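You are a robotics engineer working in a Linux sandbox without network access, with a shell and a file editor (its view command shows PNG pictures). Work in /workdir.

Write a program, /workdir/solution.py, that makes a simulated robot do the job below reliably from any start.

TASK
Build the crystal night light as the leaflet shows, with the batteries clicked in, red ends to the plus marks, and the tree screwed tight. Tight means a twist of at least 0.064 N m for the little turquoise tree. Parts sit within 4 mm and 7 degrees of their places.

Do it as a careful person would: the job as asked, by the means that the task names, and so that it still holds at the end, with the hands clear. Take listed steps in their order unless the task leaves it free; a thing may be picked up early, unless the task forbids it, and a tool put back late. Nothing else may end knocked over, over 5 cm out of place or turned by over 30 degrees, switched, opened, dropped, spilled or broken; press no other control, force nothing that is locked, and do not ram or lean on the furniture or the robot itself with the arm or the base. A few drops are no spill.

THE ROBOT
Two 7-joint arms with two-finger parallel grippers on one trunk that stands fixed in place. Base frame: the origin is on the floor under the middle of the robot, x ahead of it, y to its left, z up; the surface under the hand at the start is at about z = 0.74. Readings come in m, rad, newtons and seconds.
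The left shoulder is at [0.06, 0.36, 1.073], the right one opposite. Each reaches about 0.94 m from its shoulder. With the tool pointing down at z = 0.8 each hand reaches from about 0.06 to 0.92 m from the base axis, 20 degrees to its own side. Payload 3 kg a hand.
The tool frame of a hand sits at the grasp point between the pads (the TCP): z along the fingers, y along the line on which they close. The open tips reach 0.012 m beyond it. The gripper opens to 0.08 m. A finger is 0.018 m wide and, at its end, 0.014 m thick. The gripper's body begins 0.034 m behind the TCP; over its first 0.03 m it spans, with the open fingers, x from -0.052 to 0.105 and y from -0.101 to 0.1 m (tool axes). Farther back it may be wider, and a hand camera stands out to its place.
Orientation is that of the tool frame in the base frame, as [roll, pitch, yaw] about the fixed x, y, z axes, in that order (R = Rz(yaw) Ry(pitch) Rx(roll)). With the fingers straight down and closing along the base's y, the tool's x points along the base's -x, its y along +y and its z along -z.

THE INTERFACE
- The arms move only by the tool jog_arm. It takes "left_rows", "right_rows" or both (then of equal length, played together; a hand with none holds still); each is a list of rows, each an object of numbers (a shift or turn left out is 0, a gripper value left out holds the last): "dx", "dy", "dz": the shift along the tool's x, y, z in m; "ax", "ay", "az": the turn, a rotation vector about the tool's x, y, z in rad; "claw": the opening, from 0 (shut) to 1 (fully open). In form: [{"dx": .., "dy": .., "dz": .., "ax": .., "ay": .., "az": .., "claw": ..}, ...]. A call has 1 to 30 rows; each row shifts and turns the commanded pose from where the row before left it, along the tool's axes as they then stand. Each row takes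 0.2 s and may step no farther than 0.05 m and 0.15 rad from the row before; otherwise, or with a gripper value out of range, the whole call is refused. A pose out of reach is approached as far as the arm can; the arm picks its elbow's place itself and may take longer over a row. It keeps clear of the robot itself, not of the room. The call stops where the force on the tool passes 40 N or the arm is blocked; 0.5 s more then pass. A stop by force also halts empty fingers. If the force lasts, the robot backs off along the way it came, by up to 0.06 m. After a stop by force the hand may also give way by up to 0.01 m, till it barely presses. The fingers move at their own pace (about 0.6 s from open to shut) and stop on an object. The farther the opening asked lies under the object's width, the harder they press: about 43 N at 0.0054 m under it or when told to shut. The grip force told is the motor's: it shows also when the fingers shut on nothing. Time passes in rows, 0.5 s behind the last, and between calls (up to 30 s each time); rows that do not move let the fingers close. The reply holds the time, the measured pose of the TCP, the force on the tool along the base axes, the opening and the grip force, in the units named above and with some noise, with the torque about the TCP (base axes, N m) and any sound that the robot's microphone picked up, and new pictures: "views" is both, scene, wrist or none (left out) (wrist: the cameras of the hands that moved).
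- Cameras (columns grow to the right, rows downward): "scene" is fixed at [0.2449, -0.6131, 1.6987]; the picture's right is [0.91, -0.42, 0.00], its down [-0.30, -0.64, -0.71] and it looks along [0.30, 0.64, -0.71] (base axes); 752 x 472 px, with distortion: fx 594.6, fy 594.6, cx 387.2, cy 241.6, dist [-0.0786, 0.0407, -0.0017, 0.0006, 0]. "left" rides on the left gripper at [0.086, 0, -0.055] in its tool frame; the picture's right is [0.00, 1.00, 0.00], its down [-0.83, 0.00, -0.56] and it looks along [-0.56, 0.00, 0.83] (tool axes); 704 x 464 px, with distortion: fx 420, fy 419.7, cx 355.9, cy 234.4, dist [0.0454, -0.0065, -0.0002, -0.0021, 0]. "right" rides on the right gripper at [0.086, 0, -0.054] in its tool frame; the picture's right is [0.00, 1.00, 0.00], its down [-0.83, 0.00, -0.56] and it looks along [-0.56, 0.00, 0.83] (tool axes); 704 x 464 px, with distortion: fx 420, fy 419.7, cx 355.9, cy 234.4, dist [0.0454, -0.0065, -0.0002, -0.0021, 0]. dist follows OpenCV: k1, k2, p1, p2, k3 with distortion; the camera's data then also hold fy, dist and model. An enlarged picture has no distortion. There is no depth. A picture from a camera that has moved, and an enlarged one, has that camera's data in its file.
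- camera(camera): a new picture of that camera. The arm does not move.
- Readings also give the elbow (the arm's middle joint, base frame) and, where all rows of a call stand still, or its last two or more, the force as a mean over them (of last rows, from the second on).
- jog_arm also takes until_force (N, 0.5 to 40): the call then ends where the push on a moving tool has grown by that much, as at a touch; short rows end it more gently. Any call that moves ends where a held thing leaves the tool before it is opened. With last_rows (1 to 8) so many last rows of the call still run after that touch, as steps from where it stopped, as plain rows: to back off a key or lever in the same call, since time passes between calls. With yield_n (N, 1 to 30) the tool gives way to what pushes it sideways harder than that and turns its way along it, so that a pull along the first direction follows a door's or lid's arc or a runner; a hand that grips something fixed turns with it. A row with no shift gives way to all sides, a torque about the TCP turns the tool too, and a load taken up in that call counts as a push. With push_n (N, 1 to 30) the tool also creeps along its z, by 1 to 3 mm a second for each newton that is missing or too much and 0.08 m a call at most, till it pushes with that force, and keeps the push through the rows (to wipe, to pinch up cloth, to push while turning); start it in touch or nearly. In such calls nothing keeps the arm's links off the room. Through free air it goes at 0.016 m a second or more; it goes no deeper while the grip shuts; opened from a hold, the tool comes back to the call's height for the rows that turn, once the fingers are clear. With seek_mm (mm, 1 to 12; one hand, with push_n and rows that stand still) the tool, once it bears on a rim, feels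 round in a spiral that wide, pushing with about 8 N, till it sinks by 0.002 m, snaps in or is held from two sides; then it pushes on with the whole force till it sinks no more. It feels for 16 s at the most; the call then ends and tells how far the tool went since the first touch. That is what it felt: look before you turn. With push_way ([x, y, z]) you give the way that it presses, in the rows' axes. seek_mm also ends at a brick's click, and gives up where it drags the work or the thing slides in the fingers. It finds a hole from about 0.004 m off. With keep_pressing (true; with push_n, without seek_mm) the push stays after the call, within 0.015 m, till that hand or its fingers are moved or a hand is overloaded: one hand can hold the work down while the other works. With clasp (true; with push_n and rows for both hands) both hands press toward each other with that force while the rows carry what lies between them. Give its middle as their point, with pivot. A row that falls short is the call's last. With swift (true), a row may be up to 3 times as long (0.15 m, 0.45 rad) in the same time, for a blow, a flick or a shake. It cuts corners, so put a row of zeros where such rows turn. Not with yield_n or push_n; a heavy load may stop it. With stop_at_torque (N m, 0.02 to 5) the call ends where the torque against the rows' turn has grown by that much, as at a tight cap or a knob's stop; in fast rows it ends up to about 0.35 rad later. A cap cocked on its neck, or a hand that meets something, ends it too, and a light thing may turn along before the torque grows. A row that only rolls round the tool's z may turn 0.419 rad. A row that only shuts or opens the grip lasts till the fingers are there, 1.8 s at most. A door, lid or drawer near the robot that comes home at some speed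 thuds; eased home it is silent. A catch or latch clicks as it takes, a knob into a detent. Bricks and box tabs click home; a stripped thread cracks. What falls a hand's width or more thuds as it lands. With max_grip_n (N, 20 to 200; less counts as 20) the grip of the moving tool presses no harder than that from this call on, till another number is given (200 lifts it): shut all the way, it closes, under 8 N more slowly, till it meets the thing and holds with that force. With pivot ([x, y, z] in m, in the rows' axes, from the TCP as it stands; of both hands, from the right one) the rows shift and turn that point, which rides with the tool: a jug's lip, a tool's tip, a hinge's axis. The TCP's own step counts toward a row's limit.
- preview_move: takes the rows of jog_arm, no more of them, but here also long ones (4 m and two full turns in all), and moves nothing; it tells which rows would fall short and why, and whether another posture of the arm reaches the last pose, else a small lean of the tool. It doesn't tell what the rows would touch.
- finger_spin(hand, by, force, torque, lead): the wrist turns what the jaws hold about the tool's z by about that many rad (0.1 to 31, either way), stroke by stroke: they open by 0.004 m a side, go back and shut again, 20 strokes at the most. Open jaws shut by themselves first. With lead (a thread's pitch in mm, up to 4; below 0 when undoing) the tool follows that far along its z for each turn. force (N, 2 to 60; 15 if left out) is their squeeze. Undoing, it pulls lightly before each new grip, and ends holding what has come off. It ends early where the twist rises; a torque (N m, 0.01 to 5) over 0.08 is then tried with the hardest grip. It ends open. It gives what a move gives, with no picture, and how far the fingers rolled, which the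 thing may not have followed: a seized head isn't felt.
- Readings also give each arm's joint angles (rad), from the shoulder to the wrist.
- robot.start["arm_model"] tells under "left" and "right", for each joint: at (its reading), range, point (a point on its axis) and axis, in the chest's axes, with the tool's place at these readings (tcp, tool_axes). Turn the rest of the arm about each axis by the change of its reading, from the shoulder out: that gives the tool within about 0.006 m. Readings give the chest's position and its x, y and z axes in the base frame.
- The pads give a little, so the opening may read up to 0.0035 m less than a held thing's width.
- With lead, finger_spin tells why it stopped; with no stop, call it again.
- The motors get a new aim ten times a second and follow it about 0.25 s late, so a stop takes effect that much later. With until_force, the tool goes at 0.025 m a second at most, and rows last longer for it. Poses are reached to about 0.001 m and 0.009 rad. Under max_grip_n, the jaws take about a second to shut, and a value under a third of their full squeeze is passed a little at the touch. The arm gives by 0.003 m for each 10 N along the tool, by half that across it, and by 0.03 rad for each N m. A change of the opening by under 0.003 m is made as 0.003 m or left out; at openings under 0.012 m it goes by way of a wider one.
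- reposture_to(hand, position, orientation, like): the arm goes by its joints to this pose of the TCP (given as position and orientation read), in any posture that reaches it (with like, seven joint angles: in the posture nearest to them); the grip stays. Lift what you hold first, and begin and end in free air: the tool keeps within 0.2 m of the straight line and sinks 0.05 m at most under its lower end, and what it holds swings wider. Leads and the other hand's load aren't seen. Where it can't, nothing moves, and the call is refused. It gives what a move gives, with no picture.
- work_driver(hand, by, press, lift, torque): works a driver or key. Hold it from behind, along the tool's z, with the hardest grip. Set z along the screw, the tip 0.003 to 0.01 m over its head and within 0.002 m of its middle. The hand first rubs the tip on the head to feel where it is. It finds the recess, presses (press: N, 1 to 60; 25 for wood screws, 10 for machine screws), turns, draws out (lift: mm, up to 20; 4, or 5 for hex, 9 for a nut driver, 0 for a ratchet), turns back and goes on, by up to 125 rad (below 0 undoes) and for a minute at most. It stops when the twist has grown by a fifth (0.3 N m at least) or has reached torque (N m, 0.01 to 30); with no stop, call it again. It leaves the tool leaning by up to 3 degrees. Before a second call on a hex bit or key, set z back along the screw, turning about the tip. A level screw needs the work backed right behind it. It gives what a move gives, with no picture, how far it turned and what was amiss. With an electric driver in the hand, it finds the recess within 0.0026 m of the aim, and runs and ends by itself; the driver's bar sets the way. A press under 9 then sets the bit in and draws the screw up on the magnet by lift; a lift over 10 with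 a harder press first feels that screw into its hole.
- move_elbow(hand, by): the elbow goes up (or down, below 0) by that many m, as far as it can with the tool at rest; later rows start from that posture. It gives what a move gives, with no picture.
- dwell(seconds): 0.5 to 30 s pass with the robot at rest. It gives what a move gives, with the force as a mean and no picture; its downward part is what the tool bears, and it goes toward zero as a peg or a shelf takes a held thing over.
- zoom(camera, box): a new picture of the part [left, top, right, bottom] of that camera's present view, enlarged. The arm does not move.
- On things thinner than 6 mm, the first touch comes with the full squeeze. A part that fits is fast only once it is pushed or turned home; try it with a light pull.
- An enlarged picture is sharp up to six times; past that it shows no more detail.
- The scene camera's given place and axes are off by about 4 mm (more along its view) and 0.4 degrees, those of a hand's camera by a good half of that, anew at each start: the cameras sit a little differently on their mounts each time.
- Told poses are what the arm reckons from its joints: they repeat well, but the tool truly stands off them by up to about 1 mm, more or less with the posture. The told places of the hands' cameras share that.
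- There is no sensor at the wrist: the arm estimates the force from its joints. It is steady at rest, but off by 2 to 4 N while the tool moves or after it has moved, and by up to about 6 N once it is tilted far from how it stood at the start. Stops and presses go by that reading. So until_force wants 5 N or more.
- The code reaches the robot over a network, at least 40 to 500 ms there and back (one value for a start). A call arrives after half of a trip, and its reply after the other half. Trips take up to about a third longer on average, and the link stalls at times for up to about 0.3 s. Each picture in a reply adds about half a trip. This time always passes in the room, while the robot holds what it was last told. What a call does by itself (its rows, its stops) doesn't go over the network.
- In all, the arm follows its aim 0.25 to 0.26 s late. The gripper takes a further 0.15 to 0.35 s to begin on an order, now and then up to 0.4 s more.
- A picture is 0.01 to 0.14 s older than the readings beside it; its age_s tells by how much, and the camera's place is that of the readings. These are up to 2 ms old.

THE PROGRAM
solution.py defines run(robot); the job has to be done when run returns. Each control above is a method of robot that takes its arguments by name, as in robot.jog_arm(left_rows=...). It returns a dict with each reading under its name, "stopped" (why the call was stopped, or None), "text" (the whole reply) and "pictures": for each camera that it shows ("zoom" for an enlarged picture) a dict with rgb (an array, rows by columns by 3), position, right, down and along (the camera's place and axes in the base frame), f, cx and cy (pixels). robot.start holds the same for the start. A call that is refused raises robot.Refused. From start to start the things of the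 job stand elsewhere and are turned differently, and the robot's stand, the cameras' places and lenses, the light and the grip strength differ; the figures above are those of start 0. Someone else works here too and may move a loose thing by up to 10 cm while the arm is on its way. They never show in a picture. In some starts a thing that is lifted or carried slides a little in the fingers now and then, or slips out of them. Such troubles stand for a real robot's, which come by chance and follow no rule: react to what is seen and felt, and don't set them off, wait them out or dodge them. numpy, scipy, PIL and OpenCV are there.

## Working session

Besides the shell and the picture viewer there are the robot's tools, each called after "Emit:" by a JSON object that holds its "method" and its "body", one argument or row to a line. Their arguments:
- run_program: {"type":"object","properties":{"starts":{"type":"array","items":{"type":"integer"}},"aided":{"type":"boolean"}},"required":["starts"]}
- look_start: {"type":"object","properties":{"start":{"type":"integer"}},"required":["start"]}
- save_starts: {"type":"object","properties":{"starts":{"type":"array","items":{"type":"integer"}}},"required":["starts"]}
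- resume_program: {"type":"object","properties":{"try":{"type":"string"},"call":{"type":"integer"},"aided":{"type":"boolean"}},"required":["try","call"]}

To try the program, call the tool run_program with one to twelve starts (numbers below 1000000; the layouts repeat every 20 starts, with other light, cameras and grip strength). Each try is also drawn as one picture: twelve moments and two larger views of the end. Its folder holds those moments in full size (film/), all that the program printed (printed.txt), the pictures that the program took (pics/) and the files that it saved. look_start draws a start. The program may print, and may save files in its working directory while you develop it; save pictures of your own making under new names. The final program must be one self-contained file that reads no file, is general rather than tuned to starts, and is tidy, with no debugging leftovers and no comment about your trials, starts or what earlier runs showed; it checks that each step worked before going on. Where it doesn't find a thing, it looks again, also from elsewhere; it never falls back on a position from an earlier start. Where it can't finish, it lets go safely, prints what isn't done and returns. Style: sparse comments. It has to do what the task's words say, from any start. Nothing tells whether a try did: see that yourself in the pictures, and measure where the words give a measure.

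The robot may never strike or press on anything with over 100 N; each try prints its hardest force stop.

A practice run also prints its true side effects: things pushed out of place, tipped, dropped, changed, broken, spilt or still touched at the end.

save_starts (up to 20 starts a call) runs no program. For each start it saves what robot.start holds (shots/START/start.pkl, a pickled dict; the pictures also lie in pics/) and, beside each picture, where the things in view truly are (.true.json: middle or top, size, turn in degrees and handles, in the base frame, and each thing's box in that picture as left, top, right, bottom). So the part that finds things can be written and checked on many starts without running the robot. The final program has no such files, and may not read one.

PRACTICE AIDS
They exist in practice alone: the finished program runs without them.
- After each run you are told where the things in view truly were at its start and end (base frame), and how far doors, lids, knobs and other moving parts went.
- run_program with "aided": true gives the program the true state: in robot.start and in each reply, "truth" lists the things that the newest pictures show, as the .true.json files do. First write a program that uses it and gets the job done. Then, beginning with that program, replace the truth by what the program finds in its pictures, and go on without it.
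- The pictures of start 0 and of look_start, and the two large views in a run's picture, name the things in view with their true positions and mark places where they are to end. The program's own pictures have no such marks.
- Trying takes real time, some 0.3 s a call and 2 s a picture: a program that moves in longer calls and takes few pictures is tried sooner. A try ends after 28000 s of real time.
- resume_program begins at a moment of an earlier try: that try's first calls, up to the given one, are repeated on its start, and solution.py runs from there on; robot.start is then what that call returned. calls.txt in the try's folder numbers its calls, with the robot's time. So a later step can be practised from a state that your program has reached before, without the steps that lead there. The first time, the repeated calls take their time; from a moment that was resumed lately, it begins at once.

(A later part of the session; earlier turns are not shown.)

```bash
cd /workdir && cat src/a_geom.py src/b_vision.py src/c_parts.py
```

```text
"""Builds the crystal night light with the left arm and its hand camera."""
from collections import namedtuple
from dataclasses import dataclass, replace
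from itertools import product

import cv2
import numpy as np
from scipy.ndimage import gaussian_filter1d
from scipy.optimize import least_squares
from scipy.spatial.transform import Rotation

MM = 0.001
DEG = np.pi / 180
X, Y, Z = np.eye(3)


class Trouble(Exception):
    """A step did not work."""


class Misfit(Trouble):
    """The part in the fingers has to be set down and taken anew."""


class Stuck(Trouble):
    """The arm did not get where it was sent."""


# ---------------------------------------------------------------- geometry

def pose(position=(0, 0, 0), axes=None):
    T = np.eye(4)
    T[:3, 3] = position
    if axes is not None:
        T[:3, :3] = axes
    return T


def shift(x=0.0, y=0.0, z=0.0):
    return pose((x, y, z))


def turn(axis, angle):
    return pose(axes=Rotation.from_rotvec(np.asarray(axis) * angle).as_matrix())


def nudge(step):
    return pose(step[:3], Rotation.from_rotvec(step[3:]).as_matrix())


def rigid(T):
    return nudge(step_of(T))


def step_of(T):
    return np.r_[T[:3, 3], Rotation.from_matrix(T[:3, :3]).as_rotvec()]


def inv(T):
    return pose(-T[:3, :3].T @ T[:3, 3], T[:3, :3].T)


def carry(T, points):
    return np.asarray(points) @ T[:3, :3].T + T[:3, 3]


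def unit(v):
    return v / np.linalg.norm(v, axis=-1, keepdims=True)


def flat(position, yaw=0.0):
    return pose(position) @ turn(Z, yaw)


def yaw_of(T):
    return np.arctan2(T[1, 0] - T[0, 1], T[0, 0] + T[1, 1])


def lean_of(T):
    return np.arccos(np.clip(T[2, 2], -1, 1))


def along(position, axis):
    """A pose whose z is the axis and whose y is level."""
    z = unit(np.asarray(axis, float))
    y = unit(np.cross(Z, z)) if abs(z[2]) < 0.9999 else Y
    return pose(position, np.column_stack([np.cross(y, z), y, z]))


def apart(A, B):
    return np.linalg.norm(A[:3, 3] - B[:3, 3])


def angle_between(A, B):
    return np.linalg.norm(step_of(inv(A) @ B)[3:])


def ring(radius, z, x=0.0, y=0.0, n=32):
    a = np.arange(n) * 2 * np.pi / n
    return np.column_stack([x + radius * np.cos(a), y + radius * np.sin(a), np.full(n, z)]) * MM


def rod(radius, z0, z1, x=0.0, y=0.0, n=32):
    return np.vstack([ring(radius, z0, x, y, n), ring(radius, z1, x, y, n)])


def grid(xs, ys, zs):
    return np.stack(np.meshgrid(xs, ys, zs, indexing='ij'), -1).reshape(-1, 3) * MM


def slab(half_x, half_y, z0, z1, x=0.0, y=0.0):
    return grid((x - half_x, x + half_x), (y - half_y, y + half_y), (z0, z1))


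def skin(solid, spacing):
    """Points on the faces of a cuboid."""
    low, high = solid.min(0), solid.max(0)
    points = grid(*[np.linspace(a, b, int(np.ceil((b - a) / spacing)) + 1) / MM for a, b in zip(low, high)])
    return points[(np.isclose(points, low) | np.isclose(points, high)).any(1)]


class Box:
    def __init__(self, solid, T, grow=0.0):
        self.corners = carry(T, solid)
        self.centre, self.axes = self.corners.mean(0), T[:3, :3]
        self.half = np.ptp(solid, axis=0) / 2 + grow

    def gap(self, points):
        d = np.array([np.abs(points @ axis - self.centre @ axis) - half for axis, half in zip(self.axes.T, self.half)])
        return np.sqrt((np.maximum(d, 0) ** 2).sum(0)) + np.minimum(d.max(0), 0)

    def hides(self, points, eye):
        start, way = (eye - self.centre) @ self.axes, (points - eye) @ self.axes + 1e-12
        a, b = (-self.half - start) / way, (self.half - start) / way
        enter, leave = np.minimum(a, b).max(-1), np.maximum(a, b).min(-1)
        return (enter < leave) & (leave > 0) & (enter < 1)


# ---------------------------------------------------------------- pictures

# Colour mixes that rise where a picture passes into a shape of that colour.
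TONES = {
    'light': (0.33, 0.34, 0.33), 'dark': (-0.33, -0.34, -0.33), 'white': (0, 0, 1),
    'blue': (-1, 0, 1), 'red': (1, -0.7, -0.3), 'green': (-0.8, 1, -0.2),
    'pink': (0.8, -1.6, 0.8), 'brass': (0.4, 0.6, -1), 'wood': (1, 0, -1),
    'copper': (1, -0.8, -0.2), 'gold': (1, 0, 0),
}

# Colours by each channel's share of the mean, and that mean against the table's.
COLOURS = {
    'blue': lambda r, g, b, v: (b > 1.3) & (r < 0.85) & (b > g + 0.35) & (v > 0.25),
    'red': lambda r, g, b, v: (r > 1.45) & (g < 0.8) & (v > 0.25),
    'green': lambda r, g, b, v: (g > 1.3) & (b < g - 0.45),
    'teal': lambda r, g, b, v: (r < 0.8) & (g > 1.08) & (np.abs(b - g) < 0.33),
    'pink': lambda r, g, b, v: (r > 1.08) & (g < 0.93) & (b > g + 0.02) & (v > 0.5),
    'brass': lambda r, g, b, v: (b < 0.58) & (g > 1.02) & (r > 1.25),
    'copper': lambda r, g, b, v: (r > 1.14) & (g < 0.99) & (b < g - 0.04) & (v > 0.5),
    'walnut': lambda r, g, b, v: (r > 1.13) & (g < 1) & (b < g) & (v < 0.7),
    'wood': lambda r, g, b, v: (r > 1.2) & (g > 0.96) & (g < 1.04) & (b < 0.8) & (v > 0.6),
    'pale': lambda r, g, b, v: (r > 1.1) & (g > 1.03) & (b > 0.6) & (b < 0.85) & (v > 0.95),
    'white': lambda r, g, b, v: (np.abs(r - b) < 0.2) & (v > 1.25),
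    'grey': lambda r, g, b, v: (np.abs(r - b) < 0.16) & (np.abs(g - 1) < 0.05) & (v > 0.5) & (v < 1.4),
    'black': lambda r, g, b, v: (np.abs(r - b) < 0.3) & (v < 0.55),
}

# A convex shape (or, with loop, an outline in order). Solid ones hide what lies behind them.
Shape = namedtuple('Shape', 'points tone solid loop', defaults=(False, False))
Edges = namedtuple('Edges', 'points normals targets found roughness')


def pick_pixels(image, pixels):
    h, w = image.shape[:2]
    return image[np.int32(np.clip(pixels[..., 1] + 0.5, 0, h - 1)), np.int32(np.clip(pixels[..., 0] + 0.5, 0, w - 1))]


class View:
    """A picture, free of distortion, with its camera's place and the boxes that ride in front of it."""

    def __init__(self, picture, tool, mount, blockers):
        self.tool = tool
        self.T = tool @ mount
        self.f = picture['f']
        self.centre = np.array([picture['cx'], picture['cy']]) - 0.5
        rgb = np.asarray(picture['rgb'], np.float32)
        if picture.get('dist') is not None:
            K = np.array([[self.f, 0, self.centre[0]], [0, self.f, self.centre[1]], [0, 0, 1]])
            lens = K.copy()
            lens[1, 1] = picture.get('fy', self.f)
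            maps = cv2.initUndistortRectifyMap(lens, np.asarray(picture['dist'], float), None, K,
                                               rgb.shape[1::-1], cv2.CV_32FC1)
            rgb = cv2.remap(rgb, *maps, cv2.INTER_CUBIC, borderMode=cv2.BORDER_REPLICATE)
        self.rgb = cv2.GaussianBlur(rgb, (0, 0), 0.8)
        self.blockers = blockers
        self.layers = {}
        covered = np.zeros(rgb.shape[:2], np.uint8)
        for box in blockers:
            self.paint(covered, box.corners)
        self.clear = covered == 0

    def balance(self, grey):
        """Scales the channels so that this colour becomes an even 115."""
        self.rgb *= np.float32(115 / grey)
        self.layers.clear()

    def colour(self, name):
        if 'shares' not in self.layers:
            mean = self.rgb.mean(2) + 1
            self.layers['shares'] = [*np.moveaxis((self.rgb + 1) / mean[..., None], 2, 0), mean / 115]
        if ('colour', name) not in self.layers:
            self.layers['colour', name] = COLOURS[name](*self.layers['shares'])
        return self.layers['colour', name]

    def tone(self, name, distance):
        if name == 'teal':
            size = 2 * int(4 * MM * self.f / distance) + 1
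            round_brush = cv2.getStructuringElement(cv2.MORPH_ELLIPSE, (size, size))
            crown = cv2.morphologyEx(np.uint8(self.colour(name)), cv2.MORPH_CLOSE, round_brush)
            return cv2.blur(np.float32(crown) * 15 * size, (size // 2 | 1,) * 2)
        if name not in self.layers:
            self.layers[name] = self.rgb @ np.float32(TONES[name])
        return self.layers[name]

    def depth(self, points):
        return (points - self.T[:3, 3]) @ self.T[:3, 2]

    def project(self, points):
        c = (points - self.T[:3, 3]) @ self.T[:3, :3]
        return self.f * c[..., :2] / np.maximum(c[..., 2:], 0.01) + self.centre

    def on_plane(self, pixels, z):
        d = (pixels - self.centre) / self.f
        rays = np.column_stack([d, np.ones(len(d))]) @ self.T[:3, :3].T
        return self.T[:3, 3] + rays * (z - self.T[2, 3]) / np.minimum(rays[:, 2:], -0.02)

    def paint(self, mask, points):
        hull = cv2.convexHull(np.int32(self.project(points) + 0.5))
        cv2.fillConvexPoly(mask, hull, 1)
        cv2.polylines(mask, [hull], True, 1, 4)

    def frames(self, pixels):
        return ((pixels > 4) & (pixels < np.array(self.rgb.shape[1::-1]) - 5)).all(-1)

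    def sees(self, points, others=()):
        seen = self.frames(self.project(points))
        for box in (*self.blockers, *others):
            seen[seen] = ~box.hides(points[seen], self.T[:3, 3])
        return seen


def outline(view, shape, T):
    """Points along a shape's outline in a view, in the part's frame, and their normals in the picture."""
    pixels = view.project(carry(T, shape.points))
    a = np.arange(len(pixels)) if shape.loop else cv2.convexHull(np.float32(pixels), returnPoints=False).ravel()
    b = np.roll(a, -1)
    sides = pixels[b] - pixels[a]
    lengths = np.linalg.norm(sides, axis=1) + 1e-9
    ends = np.cumsum(lengths)
    n = int(np.clip(ends[-1] / 4, 12, 240))
    s = (np.arange(n) + 0.5) * ends[-1] / n
    k = np.searchsorted(ends, s)
    t = (1 - (ends[k] - s) / lengths[k])[:, None]
    sense = np.sign(np.sum(pixels[a, 0] * sides[:, 1] - pixels[a, 1] * sides[:, 0])) or 1
    return shape.points[a[k]] * (1 - t) + shape.points[b[k]] * t, sense * sides[k, ::-1] * (1, -1) / lengths[k, None]


def visible_outline(view, model, T, others):
    """The model's outline where nothing hides it: points, normals and tones."""
    ranks = [(not s.solid, np.linalg.norm(carry(T, s.points.mean(0)) - view.T[:3, 3])) for s in model]
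    covered = np.zeros(view.rgb.shape[:2], np.uint8)
    pieces = [(np.zeros((0, 3)), np.zeros((0, 2)), np.zeros(0, str))]
    for i in sorted(range(len(model)), key=ranks.__getitem__):
        shape = model[i]
        corners = carry(T, shape.points)
        if view.depth(corners).min() < 0.02:
            continue
        if shape.tone:
            points, normals = outline(view, shape, T)
            free = pick_pixels(covered, view.project(carry(T, points))) == 0
            pieces.append((points[free], normals[free], np.full(free.sum(), shape.tone)))
        if shape.solid:
            view.paint(covered, corners)
    points, normals, tones = map(np.concatenate, zip(*pieces))
    seen = view.sees(carry(T, points), others)
    return points[seen], normals[seen], tones[seen]


def find_edges(view, model, T, reach, others):
    """Looks, across the model's visible outline, for the colour steps that belong there."""
    points, normals, tones = visible_outline(view, model, T, others)
    pixels = view.project(carry(T, points))
    targets, found = np.sum(pixels * normals, 1), np.zeros(len(points), bool)
    roughness = np.where(tones == 'teal', 3, 1)
    for tone in set(tones):
        own = tones == tone
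        distance = np.median(view.depth(carry(T, points[own])))
        span = int(np.clip((reach + (roughness[own][0] - 1) * MM) * view.f / distance, 2, 60))
        offsets = np.arange(-span - 4, span + 5, dtype=np.float32)
        lines = np.float32(pixels[own, None] + offsets[:, None] * normals[own, None])
        profile = cv2.remap(view.tone(tone, distance), lines[..., 0], lines[..., 1], cv2.INTER_LINEAR,
                            borderMode=cv2.BORDER_REPLICATE)
        fall = -gaussian_filter1d(profile, 1.0, order=1)
        k = np.argmax(fall[:, 4:-4] * (1 - 0.5 * (offsets[4:-4] / span) ** 2), 1) + 4
        before, peak, after = (fall[np.arange(len(k)), k + d] for d in (-1, 0, 1))
        fine = np.clip(0.5 * (after - before) / np.maximum(2 * peak - before - after, 1e-6), -1, 1)
        found[own] = (peak > max(2.0, 0.2 * np.percentile(peak, 75))) & (np.abs(fine) < 1)
        targets[own] += offsets[k] + fine
    return Edges(points, normals, targets, found, roughness)


def misfit(view, edges, T):
    """How far each found edge lies from the model's, in m across the view."""
    world = carry(T, edges.points)
    pixels = np.sum(view.project(world) * edges.normals, 1) - edges.targets
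    return pixels * view.depth(world) / view.f / edges.roughness


def agreement(views, model, T, tolerance, others=(), trust=0):
    """The share of the visible outline that is found where it should be; trust, if none is visible."""
    good = []
    for view in views:
        edges = find_edges(view, model, T, 2 * tolerance, others)
        good.append(edges.found & (np.abs(misfit(view, edges, T)) < tolerance))
    good = np.concatenate(good)
    return (good.sum() + 5 * trust) / (len(good) + 5)


def settle(errors, amount, reach):
    """A robust step toward small errors. The amounts are in units of how far each is likely to be off."""
    e = errors(amount)
    if len(e) < 6:
        return amount
    unity = np.eye(len(amount))
    J = np.column_stack([(errors(amount + d) - e) / 1e-3 for d in unity * 1e-3])
    change = np.zeros(len(amount))
    for scale in reach * np.array([1, 0.6, 0.4, 0.3, 0.25, 0.25, 0.25]):
        weights = (1 + ((e + J @ change) / scale) ** 2) ** -2 / scale ** 2 * min(25 / len(e), 1)
        change = -np.linalg.solve((J.T * weights) @ J + unity, (J.T * weights) @ e + amount)
    return amount + change


def fit(views, model, T, frame, play, reaches, others=()):
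    """Moves the model onto its edges. play: how far it is likely off, along and about the frame's axes."""
    def placed(a):
        return frame @ nudge(a * play) @ inv(frame) @ T

    def errors(a):
        return np.concatenate([misfit(view, edges, placed(a))[edges.found] for view, edges in sets])

    amount = np.zeros(6)
    for reach in reaches:
        sets = [(view, find_edges(view, model, placed(amount), reach * MM, others)) for view in views]
        amount = settle(errors, amount, reach * MM)
    return rigid(placed(amount))


def leeway(level, height, tilt, yaw):
    return np.array([level * MM, level * MM, height * MM, tilt * DEG, tilt * DEG, yaw * DEG])


# ---------------------------------------------------------------- the kit (sizes in mm)

# A place for the fingers: the middle, the lines they may close on, the width there, how far below
# the middle the tips reach, and the cost of choosing it.
Hold = namedtuple('Hold', 'middle lines width reach cost')


@dataclass(eq=False)
class Kind:
    name: str
    shapes: list                    # its outlines in pictures
    solids: list                    # cuboids to keep clear of
    spots: list                     # (colour, points) that tell it apart; the search starts from the first
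    pitch: float                    # spacing of that search
    count: int = 1
    rests: tuple = (np.eye(4),)     # how it can lie on a level top
    heights: tuple = (0,)           # how high over the table that top can be
    yaws: tuple = (0, 90)           # the turns that look different
    twins: tuple = (0,)             # turns about its own z that look nearly alike
    marks: tuple = ()               # spots that tell those turns apart
    holds: tuple = ()
    squeeze: float = 40
    is_round: bool = False

    def __post_init__(self):
        corners = np.vstack(self.solids)
        self.middle = (corners.min(0) + corners.max(0)) / 2
        self.skin = np.vstack([skin(solid, 10 * MM) for solid in self.solids])

    def lookalikes(self, T):
        return [T @ turn(Z, twin * DEG) for twin in (self.twins if lean_of(T) < 0.5 else (0,))]


BAYS = (0, -30, 30)
PINS = ((39, 18), (39, -18), (-39, -18))
SOCKETS = tuple(product((-33, 33), repeat=2))
PLINTH, BOARD_SEAT, BATTERY_SEAT, COVER_TOP, BOSS_TOP, SOCKET_DEPTH = 18, 41.6, 30.9, 49, 61.4, 8
ALL_ROUND = unit(ring(1, 0, n=24)[:12])


def rim(half_x, half_y, z, n=4):
    """Points round a rectangle, beginning at a corner."""
    t = np.linspace(-1, 1, n + 1)
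    points = grid(t * half_x, t * half_y, [z])
    return points[(np.abs(grid(t, t, [0])) > 0.99 * MM).any(1)]


def plus_mark(x, y, z):
    arm = np.array([(5.5, 1.25), (1.25, 1.25), (1.25, 5.5)])
    xy = np.vstack([arm @ np.linalg.matrix_power([[0, 1], [-1, 0]], k) for k in range(4)])
    return np.column_stack([xy + (x, y), np.full(12, z)]) * MM


def make_base():
    shapes = [Shape(slab(65.3, 65.3, 0.7, 16.7), 'wood'),
              Shape(np.vstack([slab(48.2, 48.2, 16.7, 19.5), slab(45.5, 45.5, 19.5, 21.7)]), 'blue')]
    solids = [slab(66, 66, 0, PLINTH), slab(48.5, 48.5, 0, 21.6), slab(4, 4, 0, BOARD_SEAT, -39, 18)]
    for y in BAYS:
        shapes += [Shape(plus_mark(37.4, y + 0.9, 21.7), 'red', loop=True),
                   Shape(slab(4.25, 1, 21.7, 21.7, -37.2, y), 'light')]
        for side in (-1, 1):
            shapes += [Shape(slab(1.45, 5.9, 21.7, 34.7, side * 27.6, y), None, True),
                       Shape(slab(1.45, 5.9, 34.7, 34.8, side * 27.6, y), 'light', True)]
            solids += [slab(3, 10.5, 0, 31, side * 17, y), slab(1.5, 6, 0, 34.7, side * 27.6, y)]
    for x, y in PINS:
        shapes += [Shape(rod(3.95, 21.7, BOARD_SEAT, x, y, 16), 'brass', True),
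                   Shape(rod(2, BOARD_SEAT, 48, x, y, 8), None, True)]
        solids += [slab(4, 4, 0, BOARD_SEAT, x, y), slab(2, 2, 0, 48, x, y)]
    shapes.append(Shape(rod(4, 21.7, BOARD_SEAT, -39, 18, 12), None, True))
    spots = [('walnut', rim(59, 59, PLINTH)), ('black', rim(44, 44, 21.7, 2)), ('red', grid([37.4], BAYS, [21.7]))]
    marks = [('red', np.vstack([ring(1.5, 21.7, 37.4, y + 0.9, 4) for y in BAYS]))]
    return Kind('base', shapes, solids, spots, 6, twins=(0, 90, 180, 270), marks=marks)


def make_battery():
    shapes = [Shape(rod(7.16, -25.2, 12.5), 'blue', True), Shape(rod(7.16, 12.5, 23.5), 'red', True),
              Shape(rod(2.7, 23.5, 25.2, n=8), None, True)]
    spots = [('blue', grid([0], [0, -4, 4], (-6, -22, -14, 6))), ('red', grid([0], [0, -4, 4], (17, 21)))]
    holds = [Hold((0, 0, z), [Y], 14.3, reach, abs(z) / 8 + (6 - reach) / 2)
             for z in (0, -3, 3, -12, 12, -19, 19) for reach in (6, 4, 1.8)]
    holds += [Hold((0, 0, z), [carry(turn(Z, roll * DEG), Y) for roll in (-10, 10)], 14.3, reach, 4 + abs(z) / 8 - reach / 2)
              for z in (0, -3, 3) for reach in (3, 1.8)]
    holds += [Hold((0, y, 0), [Z], 50.4, reach, 1.5 + abs(y) / 5 + (6 - reach) / 3) for y in (0, -5, 5) for reach in (6, 3)]
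    return Kind('battery', shapes, [slab(7, 7, -25.2, 25.2)], spots, 3.5, 3, (along((0, 0, 7.16 * MM), X),),
                (0, 6, 12, 18, 24, 30), (0, 360), holds=holds, squeeze=60, is_round=True)


def make_board():
    shapes = [Shape(slab(44.8, 39.7, 0, 1.9), 'green'), Shape(slab(12.7, 8.5, 1.9, 11.8), 'dark', True)]
    shapes += [Shape(ring(5.2, 1.9, x, y), 'gold') for x, y in PINS]
    shapes += [Shape(slab(3.45, 3.45, 1.9, 3.2, x, y), 'gold', True) for x, y in SOCKETS]
    spots = [('green', np.vstack([rim(41.5, 36.5, 2, 2), grid((-20, 20), (-36, 36), [2]), grid([-39], [18], [2])])),
             ('black', slab(7, 4, 12, 12)), ('brass', np.vstack([ring(3.8, 2, x, y, 2) for x, y in PINS]))]
    holds = [Hold((0, 0, 7), [Y], 17, 3.8, 0), Hold((0, 0, 7), [X], 25.4, 3.8, 0.2)]
    marks = [('brass', ring(4.1, 1.9, 39, -18, 10)), ('green', ring(3.5, 1.9, -39, 18, 10))]
    return Kind('board', shapes, [slab(45, 40, 0, 1.8), slab(12.7, 8.5, 0, 11.8)], spots, 5,
                heights=(0, 16, 35), yaws=(0, 180), twins=(0, 180), marks=marks, holds=holds)


def make_cover():
    shapes = [Shape(slab(53.9, 53.9, 37.1, COVER_TOP), 'white'), Shape(rod(11.9, COVER_TOP, BOSS_TOP), 'brass', True),
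              Shape(rod(3, BOSS_TOP, 70.5, n=8), None, True)]
    shapes += [Shape(ring(8.5, COVER_TOP, x, y), 'dark') for x, y in SOCKETS]
    spots = [('brass', ring(7.5, BOSS_TOP, n=6)), ('white', rim(49, 49, COVER_TOP))]
    solids = [slab(54, 54, 0, COVER_TOP - 0.2), slab(10, 10, 0, BOSS_TOP - 0.2), slab(2.5, 2.5, 0, 70.5)]
    return Kind('cover', shapes, solids, spots, 4, heights=(0, PLINTH),
                holds=[Hold((0, 0, 55.5), ALL_ROUND, 23.8, 5.3, 0)], squeeze=70)


def make_crystal():
    shapes = [Shape(np.vstack([rod(8, 0.3, 27, n=6), ring(0.5, 37.2, n=6)]), 'pink', True)]
    spots = [('pink', np.vstack([grid([0], [0], (17, 33)), rod(5, 3, 25, n=4)]))]
    lines = unit(ring(1, 0, n=12)[:6])
    holds = [Hold((0, 0, 19.5), lines[1::2], 13.9, 7, 0), Hold((0, 0, 19.5), lines[::2], 16, 6, 1.5)]
    lying = shift(z=6.93 * MM) @ turn(X, np.pi / 2)
    return Kind('crystal', shapes, [slab(7.5, 7, 0, 37.5)], spots, 3, 4, (np.eye(4), lying), (0, 17, 63), (0, 360),
                (0, 20, 40), holds=holds)


def make_tree():
    crown = np.vstack([ring(24.5 * np.cos(a), 56.3 + 12 * np.sin(a), n=20) for a in np.linspace(-1.4, 1.4, 7)])
    shapes = [Shape(rod(12.7, 0.4, 11.6), 'brass', True), Shape(crown, 'teal', True),
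              Shape(rod(3.5, 12, 46, n=8), None, True)]
    spots = [('teal', np.vstack([ring(0, 56, n=1), ring(17, 56, n=8)])), ('brass', ring(9, 6, n=8))]
    solids = [slab(11.5, 11.5, 0, 12), slab(4, 4, 0, 50), slab(22, 22, 45, 68)]
    lying = shift(z=12.3 * MM) @ turn(Y, 75.3 * DEG)
    upended = shift(z=68.3 * MM) @ turn(Y, np.pi)
    holds = [Hold((0, 0, 56.3), ALL_ROUND, 50, 14, 0), Hold((0, 0, 6), ALL_ROUND, 25.4, 12, 0)]
    return Kind('tree', shapes, solids, spots, 4, 1, (np.eye(4), lying, upended), (0, 17, 67, 82), (0, 360),
                holds=holds, squeeze=28, is_round=True)


def make_case():
    shapes = [Shape(rod(11.6, 150.5, 163.5), 'brass', True)]
    for a in (-56.6, 56.6):
        for z in (0, 141.2):
            shapes += [Shape(slab(55, 1.6, z, z + 3.3, 0, a), 'copper', True),
                       Shape(slab(1.6, 55, z, z + 3.3, a, 0), 'copper', True)]
        shapes += [Shape(slab(1.65, 1.65, 0, 144.5, a, b), 'copper', True) for b in (-56.7, 56.7)]
    spots = [('brass', ring(6, 163.5, n=6)), ('copper', np.vstack([rim(56.6, 56.6, 143), rim(56.6, 56.6, 72, 1)]))]
    return Kind('case', shapes, [slab(58.3, 58.3, 0, 144.5), slab(11, 11, 0, 164)], spots, 2.5, heights=(0, PLINTH),
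                holds=[Hold((0, 0, 157), ALL_ROUND, 23.2, 10, 0)], squeeze=70)


def make_wood(name, half_x, half_y, height, yaws):
    solid = slab(half_x, half_y, 0, height)
    spots = [('wood', rim(half_x - 4, half_y - 4, height)), ('grey', rim(half_x + 13, half_y + 13, 0, 2))]
    return Kind(name, [Shape(solid, 'wood')], [solid], spots, 6, yaws=yaws)


def make_stand():
    shelves = [slab(26, 97, 14, 23, x) for x in (-78, 0, 78)]
    spots = [('pale', np.vstack([rim(21, 92, 23, 2) + (x * MM, 0, 0) for x in (-78, 0, 78)]))]
    return Kind('stand', [Shape(s, 'brass') for s in shelves], [slab(105, 97, 0, 23), slab(4, 97, 0, 64, 147)],
                spots, 7, yaws=(0, 1))


def make_leaflet():
    """A folded card. Its frame leans back with the front, from the middle of the lower edge."""
    leaning = turn(Y, 20 * DEG)
    margin = np.vstack([grid([0], (200, 130, 60, -60, -130, -200), [9]), grid([0], (-202, 202), (50, 100))])
    beside = np.vstack([grid([-10], np.linspace(-200, 200, 6), [0]), grid([-3], (-222, 222), [0])])
    return Kind('leaflet', [Shape(grid([0], (-210, 210), (2, 282)), 'light')], [grid((0, 100), (-211, 211), (-5, 284))],
                [('white', margin), ('grey', carry(inv(leaning), beside))], 12, 2, (leaning,), yaws=(-24, 25))


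BASE, BATTERY, BOARD, COVER = make_base(), make_battery(), make_board(), make_cover()
CRYSTAL, TREE, CASE = make_crystal(), make_tree(), make_case()
LEAFLET, STAND = make_leaflet(), make_stand()
BLOCK, REST = make_wood('block', 42, 42, 17, (0, 90)), make_wood('rest', 55, 20, 16, (0, 180))
SET_COVER = replace(COVER, heights=(PLINTH,))
```

```bash
cd /workdir && cat src/d_arm.py src/e_scene.py
```

```text
# ---------------------------------------------------------------- the arm

DOWN = turn(Y, np.pi)
CAMERA = pose((0.086, 0, -0.055)) @ turn(Y, -34.2 * DEG) @ turn(Z, np.pi / 2)
TIP = 12.3 * MM
TWIST = 0.09


def finger_solids(width):
    inner = width / 2 / MM
    return [grid(xs, (side * (inner + a), side * (inner + b)), zs) for side in (-1, 1)
            for xs, a, b, zs in (((-9, 9), 0, 14, (-8, TIP / MM)), ((-10, 10), 9, 21, (-17, -8)),
                                 ((-11, 11), 11, 27, (-36, -17)))]


def make_hand():
    """The shut hand as points, the room that each wants, and the side to which each moves on opening."""
    pieces = [(skin(solid, 6 * MM), 0.3, np.sign(solid[0, 1] + solid[-1, 1])) for solid in finger_solids(0)]
    pieces += [(grid(range(-9, 10, 3), side * np.linspace(0, 14, 7), [TIP / MM]), 0.3, side) for side in (-1, 1)]
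    pieces += [(skin(grid((-21, 21), (-99, 99), (-37, -37)), 9 * MM), 3.5, 0),
               (skin(grid((-23, 23), (-102, 102), (-150, -50)), 25 * MM), 4, 0),
               (skin(grid((-52, -30), (-17, 17), (-83, -46)), 12 * MM), 3, 0),
               (carry(CAMERA, skin(grid((-17, 17), (-12, 12), (-25, 1)), 12 * MM)), 4, 0),
               (grid([0], [0], range(-245, -130, 27)), 56, 0)]
    table = np.vstack([np.column_stack([p, np.full(len(p), room * MM), np.full(len(p), side)]) for p, room, side in pieces])
    return table[:, :3], table[:, 3], table[:, 4]


HAND, HAND_ROOM, HAND_SIDE = make_hand()


def hand_points(tools, widths):
    local = HAND + np.reshape(widths, (-1, 1, 1)) / 2 * HAND_SIDE[:, None] * Y
    return local @ tools[:, :3, :3].swapaxes(1, 2) + tools[:, None, :3, 3]


def backed(tools, distance):
    """Tool poses drawn back, half way between straight up and along the fingers."""
    tools = np.array(tools)
    tools[..., :3, 3] += distance * unit(Z - tools[..., :3, 2])
    return tools


class Chain:
    """Kinematics of the left arm, for many postures at once."""

    def __init__(self, start):
        model = start['arm_model']['left']
        chest = pose(start['chest position'], np.transpose(start['chest axes']))
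        self.rest = np.array(model['at'])
        self.low, self.high = np.transpose(model['range'])
        self.points = carry(chest, model['point'])
        self.axes = unit(np.array(model['axis']) @ chest[:3, :3].T)
        self.tool = chest @ pose(model['tcp'], Rotation.from_matrix(np.transpose(model['tool_axes'])).as_matrix())
        shoulder, upper, elbow, wrist = self.points[[0, 2, 3, 4]]
        hinge, back, side = self.axes[3:6]
        balls = [(3, (shoulder + upper) / 2, 75), (3, upper, 70), (3, elbow + 0.055 * hinge, 75),
                 (3, elbow - 0.055 * hinge, 75), (4, wrist + 0.37 * back, 75), (4, wrist + 0.3 * back, 72),
                 (5, wrist + 0.22 * back, 68), (5, wrist + 0.15 * back - 0.065 * side, 55),
                 (5, wrist + 0.07 * back - 0.085 * side, 52), (5, wrist - 0.075 * side, 66), (5, wrist, 66)]
        self.ball_links, self.ball_points, radii = map(np.array, zip(*balls))
        self.ball_radii = radii * MM
        self.column = Box(grid((-85, 85), (-80, 80), (-400, 90)), pose(shoulder))

    def links(self, q):
        frames = [np.tile(np.eye(4), (len(q), 1, 1))]
        for point, axis, angle in zip(self.points, self.axes, (q - self.rest).T):
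            joint = frames[0].copy()
            joint[:, :3, :3] = Rotation.from_rotvec(angle[:, None] * axis).as_matrix()
            joint[:, :3, 3] = point - joint[:, :3, :3] @ point
            frames.append(frames[-1] @ joint)
        return np.stack(frames, 1)

    def tools(self, q):
        return self.links(q)[:, 7] @ self.tool

    def balls(self, q):
        links = self.links(q)[:, self.ball_links]
        return np.einsum('nkij,kj->nki', links[..., :3, :3], self.ball_points) + links[..., :3, 3]

    def solve(self, targets, q, rounds=25):
        """Postures near q that reach the targets, and which of them do."""
        for _ in range(rounds):
            links = self.links(q)
            tools = links[:, 7] @ self.tool
            twist = Rotation.from_matrix(targets[:, :3, :3] @ tools[:, :3, :3].swapaxes(1, 2)).as_rotvec()
            error = np.hstack([targets[:, :3, 3] - tools[:, :3, 3], 0.25 * twist])
            axes = np.einsum('nkij,kj->nki', links[:, :7, :3, :3], self.axes)
            points = np.einsum('nkij,kj->nki', links[:, :7, :3, :3], self.points) + links[:, :7, :3, 3]
            J = np.concatenate([np.cross(axes, tools[:, None, :3, 3] - points), 0.25 * axes], 2)
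            ease = np.clip(np.minimum(q - self.low, self.high - q) / 0.5, 0.15, 1)[..., None] ** 2
            step = (ease * J @ np.linalg.solve(J.swapaxes(1, 2) @ (ease * J) + 1e-4 * np.eye(6), error[..., None]))[..., 0]
            step /= np.maximum(np.abs(step).max(1, keepdims=True) / 0.4, 1)
            q = np.clip(q + step, self.low + 0.06, self.high - 0.06)
        return q, np.linalg.norm(error, axis=1) < 0.5 * MM

    def seeds(self, targets):
        """For each target, postures to start from: the elbow up or swung aside, the wrist either way round."""
        offset = targets[:, :3, 3] - self.points[0]
        bearing = np.arctan2(offset[:, 1], offset[:, 0])
        yaw = np.arctan2(-targets[:, 0, 1], targets[:, 1, 1])
        q = np.tile([(0, 0.3, 0, 2.0, 0, 1.0, 0), (0.9, 0.5, -0.7, 2.2, 0.4, 1.0, 0), (-0.7, 0.4, 0.6, 2.2, -0.3, 1.0, 0),
                     (1.4, 0.8, -1.3, 2.2, 0.9, 1.0, -0.4), (0.6, 0.3, -0.4, 2.8, 1.3, 0.2, -1.2),
                     (0.6, 0.3, -0.4, 2.8, 2.3, 0.2, -2.1), (-0.6, 0.3, 0.4, 2.8, -1.3, 0.2, 1.2),
                     (-0.6, 0.3, 0.4, 2.8, -2.3, 0.2, 2.1)], (len(targets), 1, 1))
        q[..., 0] -= bearing[:, None]
        q[..., 6] = (q[..., 6] + (yaw - bearing)[:, None] + 0.8 + np.pi) % (2 * np.pi) - np.pi - 0.8
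        return np.clip(q, self.low + 0.1, self.high - 0.1)

    def strain(self, q):
        room = np.minimum(q - self.low, self.high - q) - (0, 0, 0, 0, 0, 0.25, 0)
        lift = self.balls(q)[:, 2:4, 2].mean(1) - self.points[0, 2]
        return 2 * np.exp(-room / 0.15).sum(1) + 2 * np.exp(-(q[:, 3] - 0.45) / 0.2) + 3 * (0.33 - lift)


class Arm:
    """The left arm, its gripper and its camera."""

    def __init__(self, robot):
        self.robot = robot
        self.chain = Chain(robot.start)
        self.mount = CAMERA
        self.grey = np.full(3, 115.0)
        self.snapped = False
        self.note(robot.start)

    def note(self, reply):
        self.T = pose(reply['left_position'], Rotation.from_euler('xyz', reply['left_orientation']).as_matrix())
        self.q = np.array(reply['left_joint angles'])
        self.width = reply['left_width']
        self.force = np.array(reply['left_ft_force'])
        self.stopped = reply.get('stopped')
        self.snapped |= 'snap' in str(reply.get('heard'))
        return reply

    def jog(self, rows, **options):
        return self.note(self.robot.jog_arm(left_rows=rows, **options))

    def glide(self, goal, stride=15 * MM, **options):
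        """A straight move in rows of about this stride. Tells whether it went all the way."""
        step = step_of(inv(self.T) @ goal)
        n = int(np.clip(np.ceil(max(np.linalg.norm(step[:3]) / stride, np.linalg.norm(step[3:]) / 0.09)), 1, 30))
        stations = [nudge(step * k / n) for k in range(n + 1)]
        self.jog([dict(zip(('dx', 'dy', 'dz', 'ax', 'ay', 'az'), step_of(inv(a) @ b).tolist()))
                  for a, b in zip(stations, stations[1:])], **options)
        return not self.stopped

    def reach(self, goal, tolerance=1.2 * MM, **options):
        for _ in range(3):
            if apart(self.T, goal) < tolerance and angle_between(self.T, goal) < 7 * tolerance:
                return
            if not self.glide(goal, **options):
                raise Stuck(f'the hand was stopped: {self.stopped}')
        if apart(self.T, goal) > 2 * MM + tolerance:
            raise Stuck('the arm fell short')

    def push(self, force, **options):
        """Presses straight down."""
        self.jog([{}] * 12, push_n=force, push_way=(-self.T[2, :3]).tolist(), **options)

    def spin(self, angle):
        """Screws what the fingers hold in or out. Tells how far they rolled."""
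        reply = self.robot.finger_spin(hand='left', by=float(angle), force=20.0, torque=TWIST, lead=float(np.sign(angle)))
        return self.note(reply)['fingers rolled']

    def swing(self, q):
        """Goes to a posture by the joints, in legs that are shortened where the arm refuses them."""
        start, done, leg = self.q, 0, 1 / np.ceil(np.abs(q - self.q).max() + 0.01)
        while done < 0.999:
            stop = start + min(done + leg, 1) * (q - start)
            T = self.chain.tools(stop[None])[0]
            try:
                self.note(self.robot.reposture_to(hand='left', position=T[:3, 3].tolist(), like=stop.tolist(),
                                                  orientation=Rotation.from_matrix(T[:3, :3]).as_euler('xyz').tolist()))
            except self.robot.Refused as refusal:
                if leg * np.abs(q - start).max() < 0.2:
                    raise Stuck(f'the arm refused a move: {refusal}') from refusal
                leg /= 2
                continue
            if self.stopped:
                raise Stuck(f'the arm was stopped: {self.stopped}')
            done += leg

    def open(self, width):
        self.jog([{'claw': float(np.clip(width / 0.08, 0, 1))}, {}])

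    def shut(self, squeeze):
        self.jog([{'claw': 0.0}, {}, {}], max_grip_n=squeeze)

    def look(self, blockers=()):
        picture = self.jog([{}], views='wrist')['pictures']['left']
        fingers = [Box(solid, self.T, 2 * MM) for solid in finger_solids(self.width)]
        view = View(picture, self.T, self.mount, [*fingers, *blockers])
        view.balance(self.grey)
        return view


# ---------------------------------------------------------------- finding things

@dataclass(eq=False)
class Thing:
    kind: Kind
    T: np.ndarray
    merit: float = 1.0

    @property
    def middle(self):
        return carry(self.T, self.kind.middle)

    def boxes(self, grow=0.0):
        return [Box(solid, self.T, grow) for solid in self.kind.solids]


def screens(things):
    """What can hide one thing from a camera: the others, unless they are clear."""
    return [box for thing in things if thing.kind not in (CASE, REST, STAND) for box in thing.boxes()]


def likeness(views, spots, poses, others=(), trust=0):
    """For each pose, the share of the spots in sight that have their colour."""
    poses = np.array(poses)
    hits, seen = np.zeros((2, len(poses)))
    for colour, places in spots:
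        points = np.einsum('nij,kj->nki', poses[:, :3, :3], places) + poses[:, None, :3, 3]
        for view in views:
            pixels = view.project(points)
            shown = view.frames(pixels) & pick_pixels(view.clear, pixels)
            for box in others:
                shown &= ~box.hides(points, view.T[:3, 3])
            seen += shown.sum(1)
            hits += (shown & pick_pixels(view.colour(colour), pixels)).sum(1)
    unseen = 0.15 * max(sum(len(places) for _, places in spots), 1)
    return (hits + trust * unseen) / (seen + unseen)


def guesses(views, kind, rest, table, allowed, others):
    """Poses that put the kind's first spot on a pixel of its colour, and which of them rest on another thing."""
    colour, spots = kind.spots[0]
    offsets = carry(rest, np.vstack([points for _, points in kind.spots])) - carry(rest, spots[0])
    step = np.clip(kind.pitch * MM / np.linalg.norm(offsets[:, :2], axis=1).max() / DEG, 2.5, 20)
    turns = [turn(Z, yaw * DEG) @ rest for yaw in np.arange(*kind.yaws, step)]
    poses, raised = [], []
    for height in kind.heights:
        z = table + height * MM + carry(rest, spots[0])[2]
        places = []
        for view in views:
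            points = view.on_plane(np.argwhere(view.colour(colour) & view.clear)[:, ::-1], z)
            points = points[allowed(points, (height - kind.heights[0]) * MM)]
            places.append(points[view.sees(points, others)])
        cells, counts = np.unique(np.round(np.vstack(places)[:, :2] / (kind.pitch * MM)), axis=0, return_counts=True)
        cells = cells[counts >= 0.3 * np.percentile(np.r_[counts, 1], 90)]
        for turned in turns:
            batch = np.tile(turned, (len(cells), 1, 1))
            batch[:, :3, 3] = np.column_stack([cells * kind.pitch * MM, np.full(len(cells), z)]) - turned[:3, :3] @ spots[0]
            poses.append(batch)
            raised.append(np.full(len(cells), height > kind.heights[0]))
    return np.concatenate(poses), np.concatenate(raised)


def merit(views, kind, T, others, trust=0):
    return likeness(views, kind.spots, [T], others, trust)[0] * agreement(views, kind.shapes, T, 1.5 * MM, others, trust)


def refine(views, kind, T, raised, others, finest=(2, 1.5)):
    reach = max(kind.pitch, 4)
    play = leeway(reach, 5, 6, 8) if raised else leeway(reach, 0, 0, 8)
    T = fit(views, kind.shapes, T, pose(carry(T, kind.middle)), play, (reach, reach / 2, *finest), others)
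    return along(T[:3, 3], T[:3, 2]) if kind.is_round else T


def best_twin(views, kind, T, raised, others, finest=(2, 1.5)):
    """The pose refined, and turned the way round that the views bear out."""
    poses = [refine(views, kind, twin, raised, others, finest) for twin in kind.lookalikes(T)]
    if len(poses) == 1:
        return poses[0]
    shares = [agreement(views, kind.shapes, T, finest[-1] * MM, others) for T in poses]
    shares[0] += 0.1 * bool(kind.marks)
    if kind.marks: log('twins', kind.name, np.array(shares), likeness(views, kind.marks, poses, others))
    return poses[np.argmax(shares + likeness(views, kind.marks, poses, others))]


def wrong_way_round(view, thing, others=()):
    shares = likeness([view], thing.kind.marks, thing.kind.lookalikes(thing.T), others)
    if thing.kind.marks: log('marks', thing.kind.name, shares)
    return shares.max() > shares[0] + 0.25


def locate(views, kind, table, allowed, others):
    """Whatever looks like this kind, best first."""
    found = []
    size = np.ptp(kind.skin, axis=0).min()
    for rest in kind.rests:
        poses, raised = guesses(views, kind, rest, table, allowed, others)
        scores = likeness(views, kind.spots, poses) - 0.04 * raised
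        middles = poses[:, :3, :3] @ kind.middle + poses[:, :3, 3]
        for _ in range(2 * kind.count + 1):
            if scores.max(initial=0) < 0.4:
                break
            best = np.argmax(scores)
            scores[np.linalg.norm(middles - middles[best], axis=1) < max(size, 25 * MM)] = 0
            T = best_twin(views, kind, poses[best], raised[best], others)
            found.append(Thing(kind, T, merit(views, kind, T, others) - 0.04 * raised[best]))
    return sorted(found, key=lambda thing: -thing.merit)


def find_border(views, table, lines):
    """Of these parallel lines on the table's level, the first along which the colour changes."""
    lines = lines + table * Z
    steps = []
    for view in views:
        pixels = view.project(lines)
        colours = np.where((view.frames(pixels) & pick_pixels(view.clear, pixels))[..., None],
                           pick_pixels(view.rgb, pixels), np.nan)
        steps.append(np.abs(colours[4:] - colours[:-4]).max(-1))
    rows = [row[np.isfinite(row)] for row in np.hstack(steps)]
    strength = np.array([np.percentile(row, 33) if len(row) > 12 else 0 for row in rows])
    if strength.max() < 6:
        return None
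    first = np.argmax(strength > max(5, 0.4 * strength.max()))
    return lines[2 + first + np.argmax(strength[first:first + 5]), 0]


class Scene:
    """The table and what is on it."""

    def __init__(self):
        self.table = 0.74
        self.front, self.left = 0.2, 0.5
        self.fixed = []
        self.loose = []
        self.carrier = None
        self.fitted = []

    @property
    def things(self):
        return self.fixed + self.loose + ([self.carrier] if self.carrier else []) + self.fitted

    def of(self, kind):
        return [thing for thing in self.loose if thing.kind is kind]

    def screens(self, without=None):
        return screens([thing for thing in self.things if thing is not without])

    def obstacles(self, without=None):
        wall = Box(grid((-500, 1500), (10, 300), (0, 2000)), shift(y=self.left))
        return [wall] + [box for thing in self.things if thing is not without for box in thing.boxes()]

    def clearance(self, points, room, boxes):
        """For each set of points, the least spare room from the table and the boxes."""
        spare = (points[..., 2] - self.table - room).min(-1)
        by_axis = np.ascontiguousarray(points.swapaxes(1, 2))
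        low, high = by_axis.min(2), by_axis.max(2)
        for box in boxes:
            gaps = np.maximum(box.corners.min(0) - high, low - box.corners.max(0)).max(1)
            near = np.flatnonzero(gaps - np.max(room) < np.minimum(spare, 0.03))
            spare[near] = np.minimum(spare[near], (box.gap(points[near]) - room).min(-1))
        return spare

    def allowed(self, points, height):
        """Whether these points are over the table, with something to rest on at that height."""
        x, y = points[:, 0] - self.front, self.left - points[:, 1]
        inside = (x > -0.01) & (x < 0.6) & (y > -0.01) & (y < 1.1)
        if height:
            below = points * (1, 1, 0) + (self.table + height) * Z
            tops = [box for thing in self.things for box in thing.boxes()
                    if thing.kind not in (LEAFLET, CASE) and box.corners[:, 2].max() > self.table + height - 7 * MM]
            inside &= np.any([box.gap(below) < 15 * MM for box in tops], 0)
        return inside

    def propped(self, thing):
        """Whether the thing may rest on another one."""
        points = carry(thing.T, thing.kind.skin)
        return any(box.gap(points * (1, 1, 0) + (self.table + MM) * Z).min() < MM
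                   for other in self.things if other is not thing and other.kind not in (LEAFLET, BATTERY, CRYSTAL, TREE)
                   and other.kind is not thing.kind for box in other.boxes())

    def find_borders(self, views):
        front = find_border(views, self.table, grid(range(520, 100, -1), range(-100, 450, 10), [0]).reshape(420, -1, 3))
        left = find_border(views, self.table,
                           grid(range(300, 800, 10), range(400, 800), [0]).reshape(50, -1, 3).swapaxes(0, 1))
        if front is None or left is None:
            raise Trouble("the table's edges are not seen")
        self.front, self.left = front[0], left[1]

    def search(self, views, kind, count, least=0.25):
        """Up to so many things of this kind that take no other thing's place."""
        found = []
        for thing in locate(views, kind, self.table, self.allowed, self.screens()) if count else []:
            core = thing.middle + 0.6 * (carry(thing.T, kind.skin) - thing.middle)
            rivals = [other for other in self.things + found if other.kind is kind]
            if thing.merit > least and len(found) < count and \
                    not any(box.gap(core).min() < 0 for other in rivals for box in other.boxes()):
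                found.append(thing)
        return found

    def move_carrier(self, T):
        change = T @ inv(self.carrier.T)
        for thing in [self.carrier] + self.fitted:
            thing.T = rigid(change @ thing.T)

    def gone(self, views, thing):
        """Whether the views show that the thing is no longer in its place."""
        others = self.screens(thing)
        T = refine(views, thing.kind, thing.T, False, others)
        m = merit(views, thing.kind, T, others, trust=1)
        DBG.setdefault('gone', []).append(f'{thing.kind.name[:3]} {m:.2f}/{apart(T, thing.T) / MM:.0f}')
        return apart(T, thing.T) > 6 * MM or m < 0.22

    def missing(self, kind, load):
        return kind.count - sum(thing.kind.name == kind.name for thing in self.things + [load] if thing)

    def update(self, views, load=None):
        """Finds the loose things anew. What is not seen again stays an obstacle, without merit."""
        earlier, self.loose = self.loose, []
        for kind, least in ((LEAFLET, 0.3), (STAND, 0.45)):
            self.fixed += self.search(views, kind, self.missing(kind, load), least)
        if self.carrier:
            kind, others = self.carrier.kind, self.screens(self.carrier)
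            T = refine(views, kind, self.carrier.T, False, others)
            if merit(views, kind, T, others) < 0.35:
                rivals = locate(views, kind, self.table, self.allowed, screens(self.fixed))
                T = rivals[0].T if rivals and rivals[0].merit > merit(views, kind, T, others) else T
            self.move_carrier(T)
        else:
            self.carrier = next(iter(self.search(views, BASE, 1, 0.2)), None)
        self.fitted = [thing for thing in self.fitted if thing.kind is not CRYSTAL or not self.gone(views, thing)]
        for kind in (BLOCK, REST, COVER, CASE, BOARD, TREE, BATTERY, CRYSTAL):
            missing = self.missing(kind, load)
            found = self.search(views, kind, missing)
            lost = [Thing(kind, thing.T, 0) for thing in earlier if thing.kind is kind
                    and all(apart(thing.T, other.T) > 12 * MM for other in found)]
            self.loose += (found + lost)[:missing]
```

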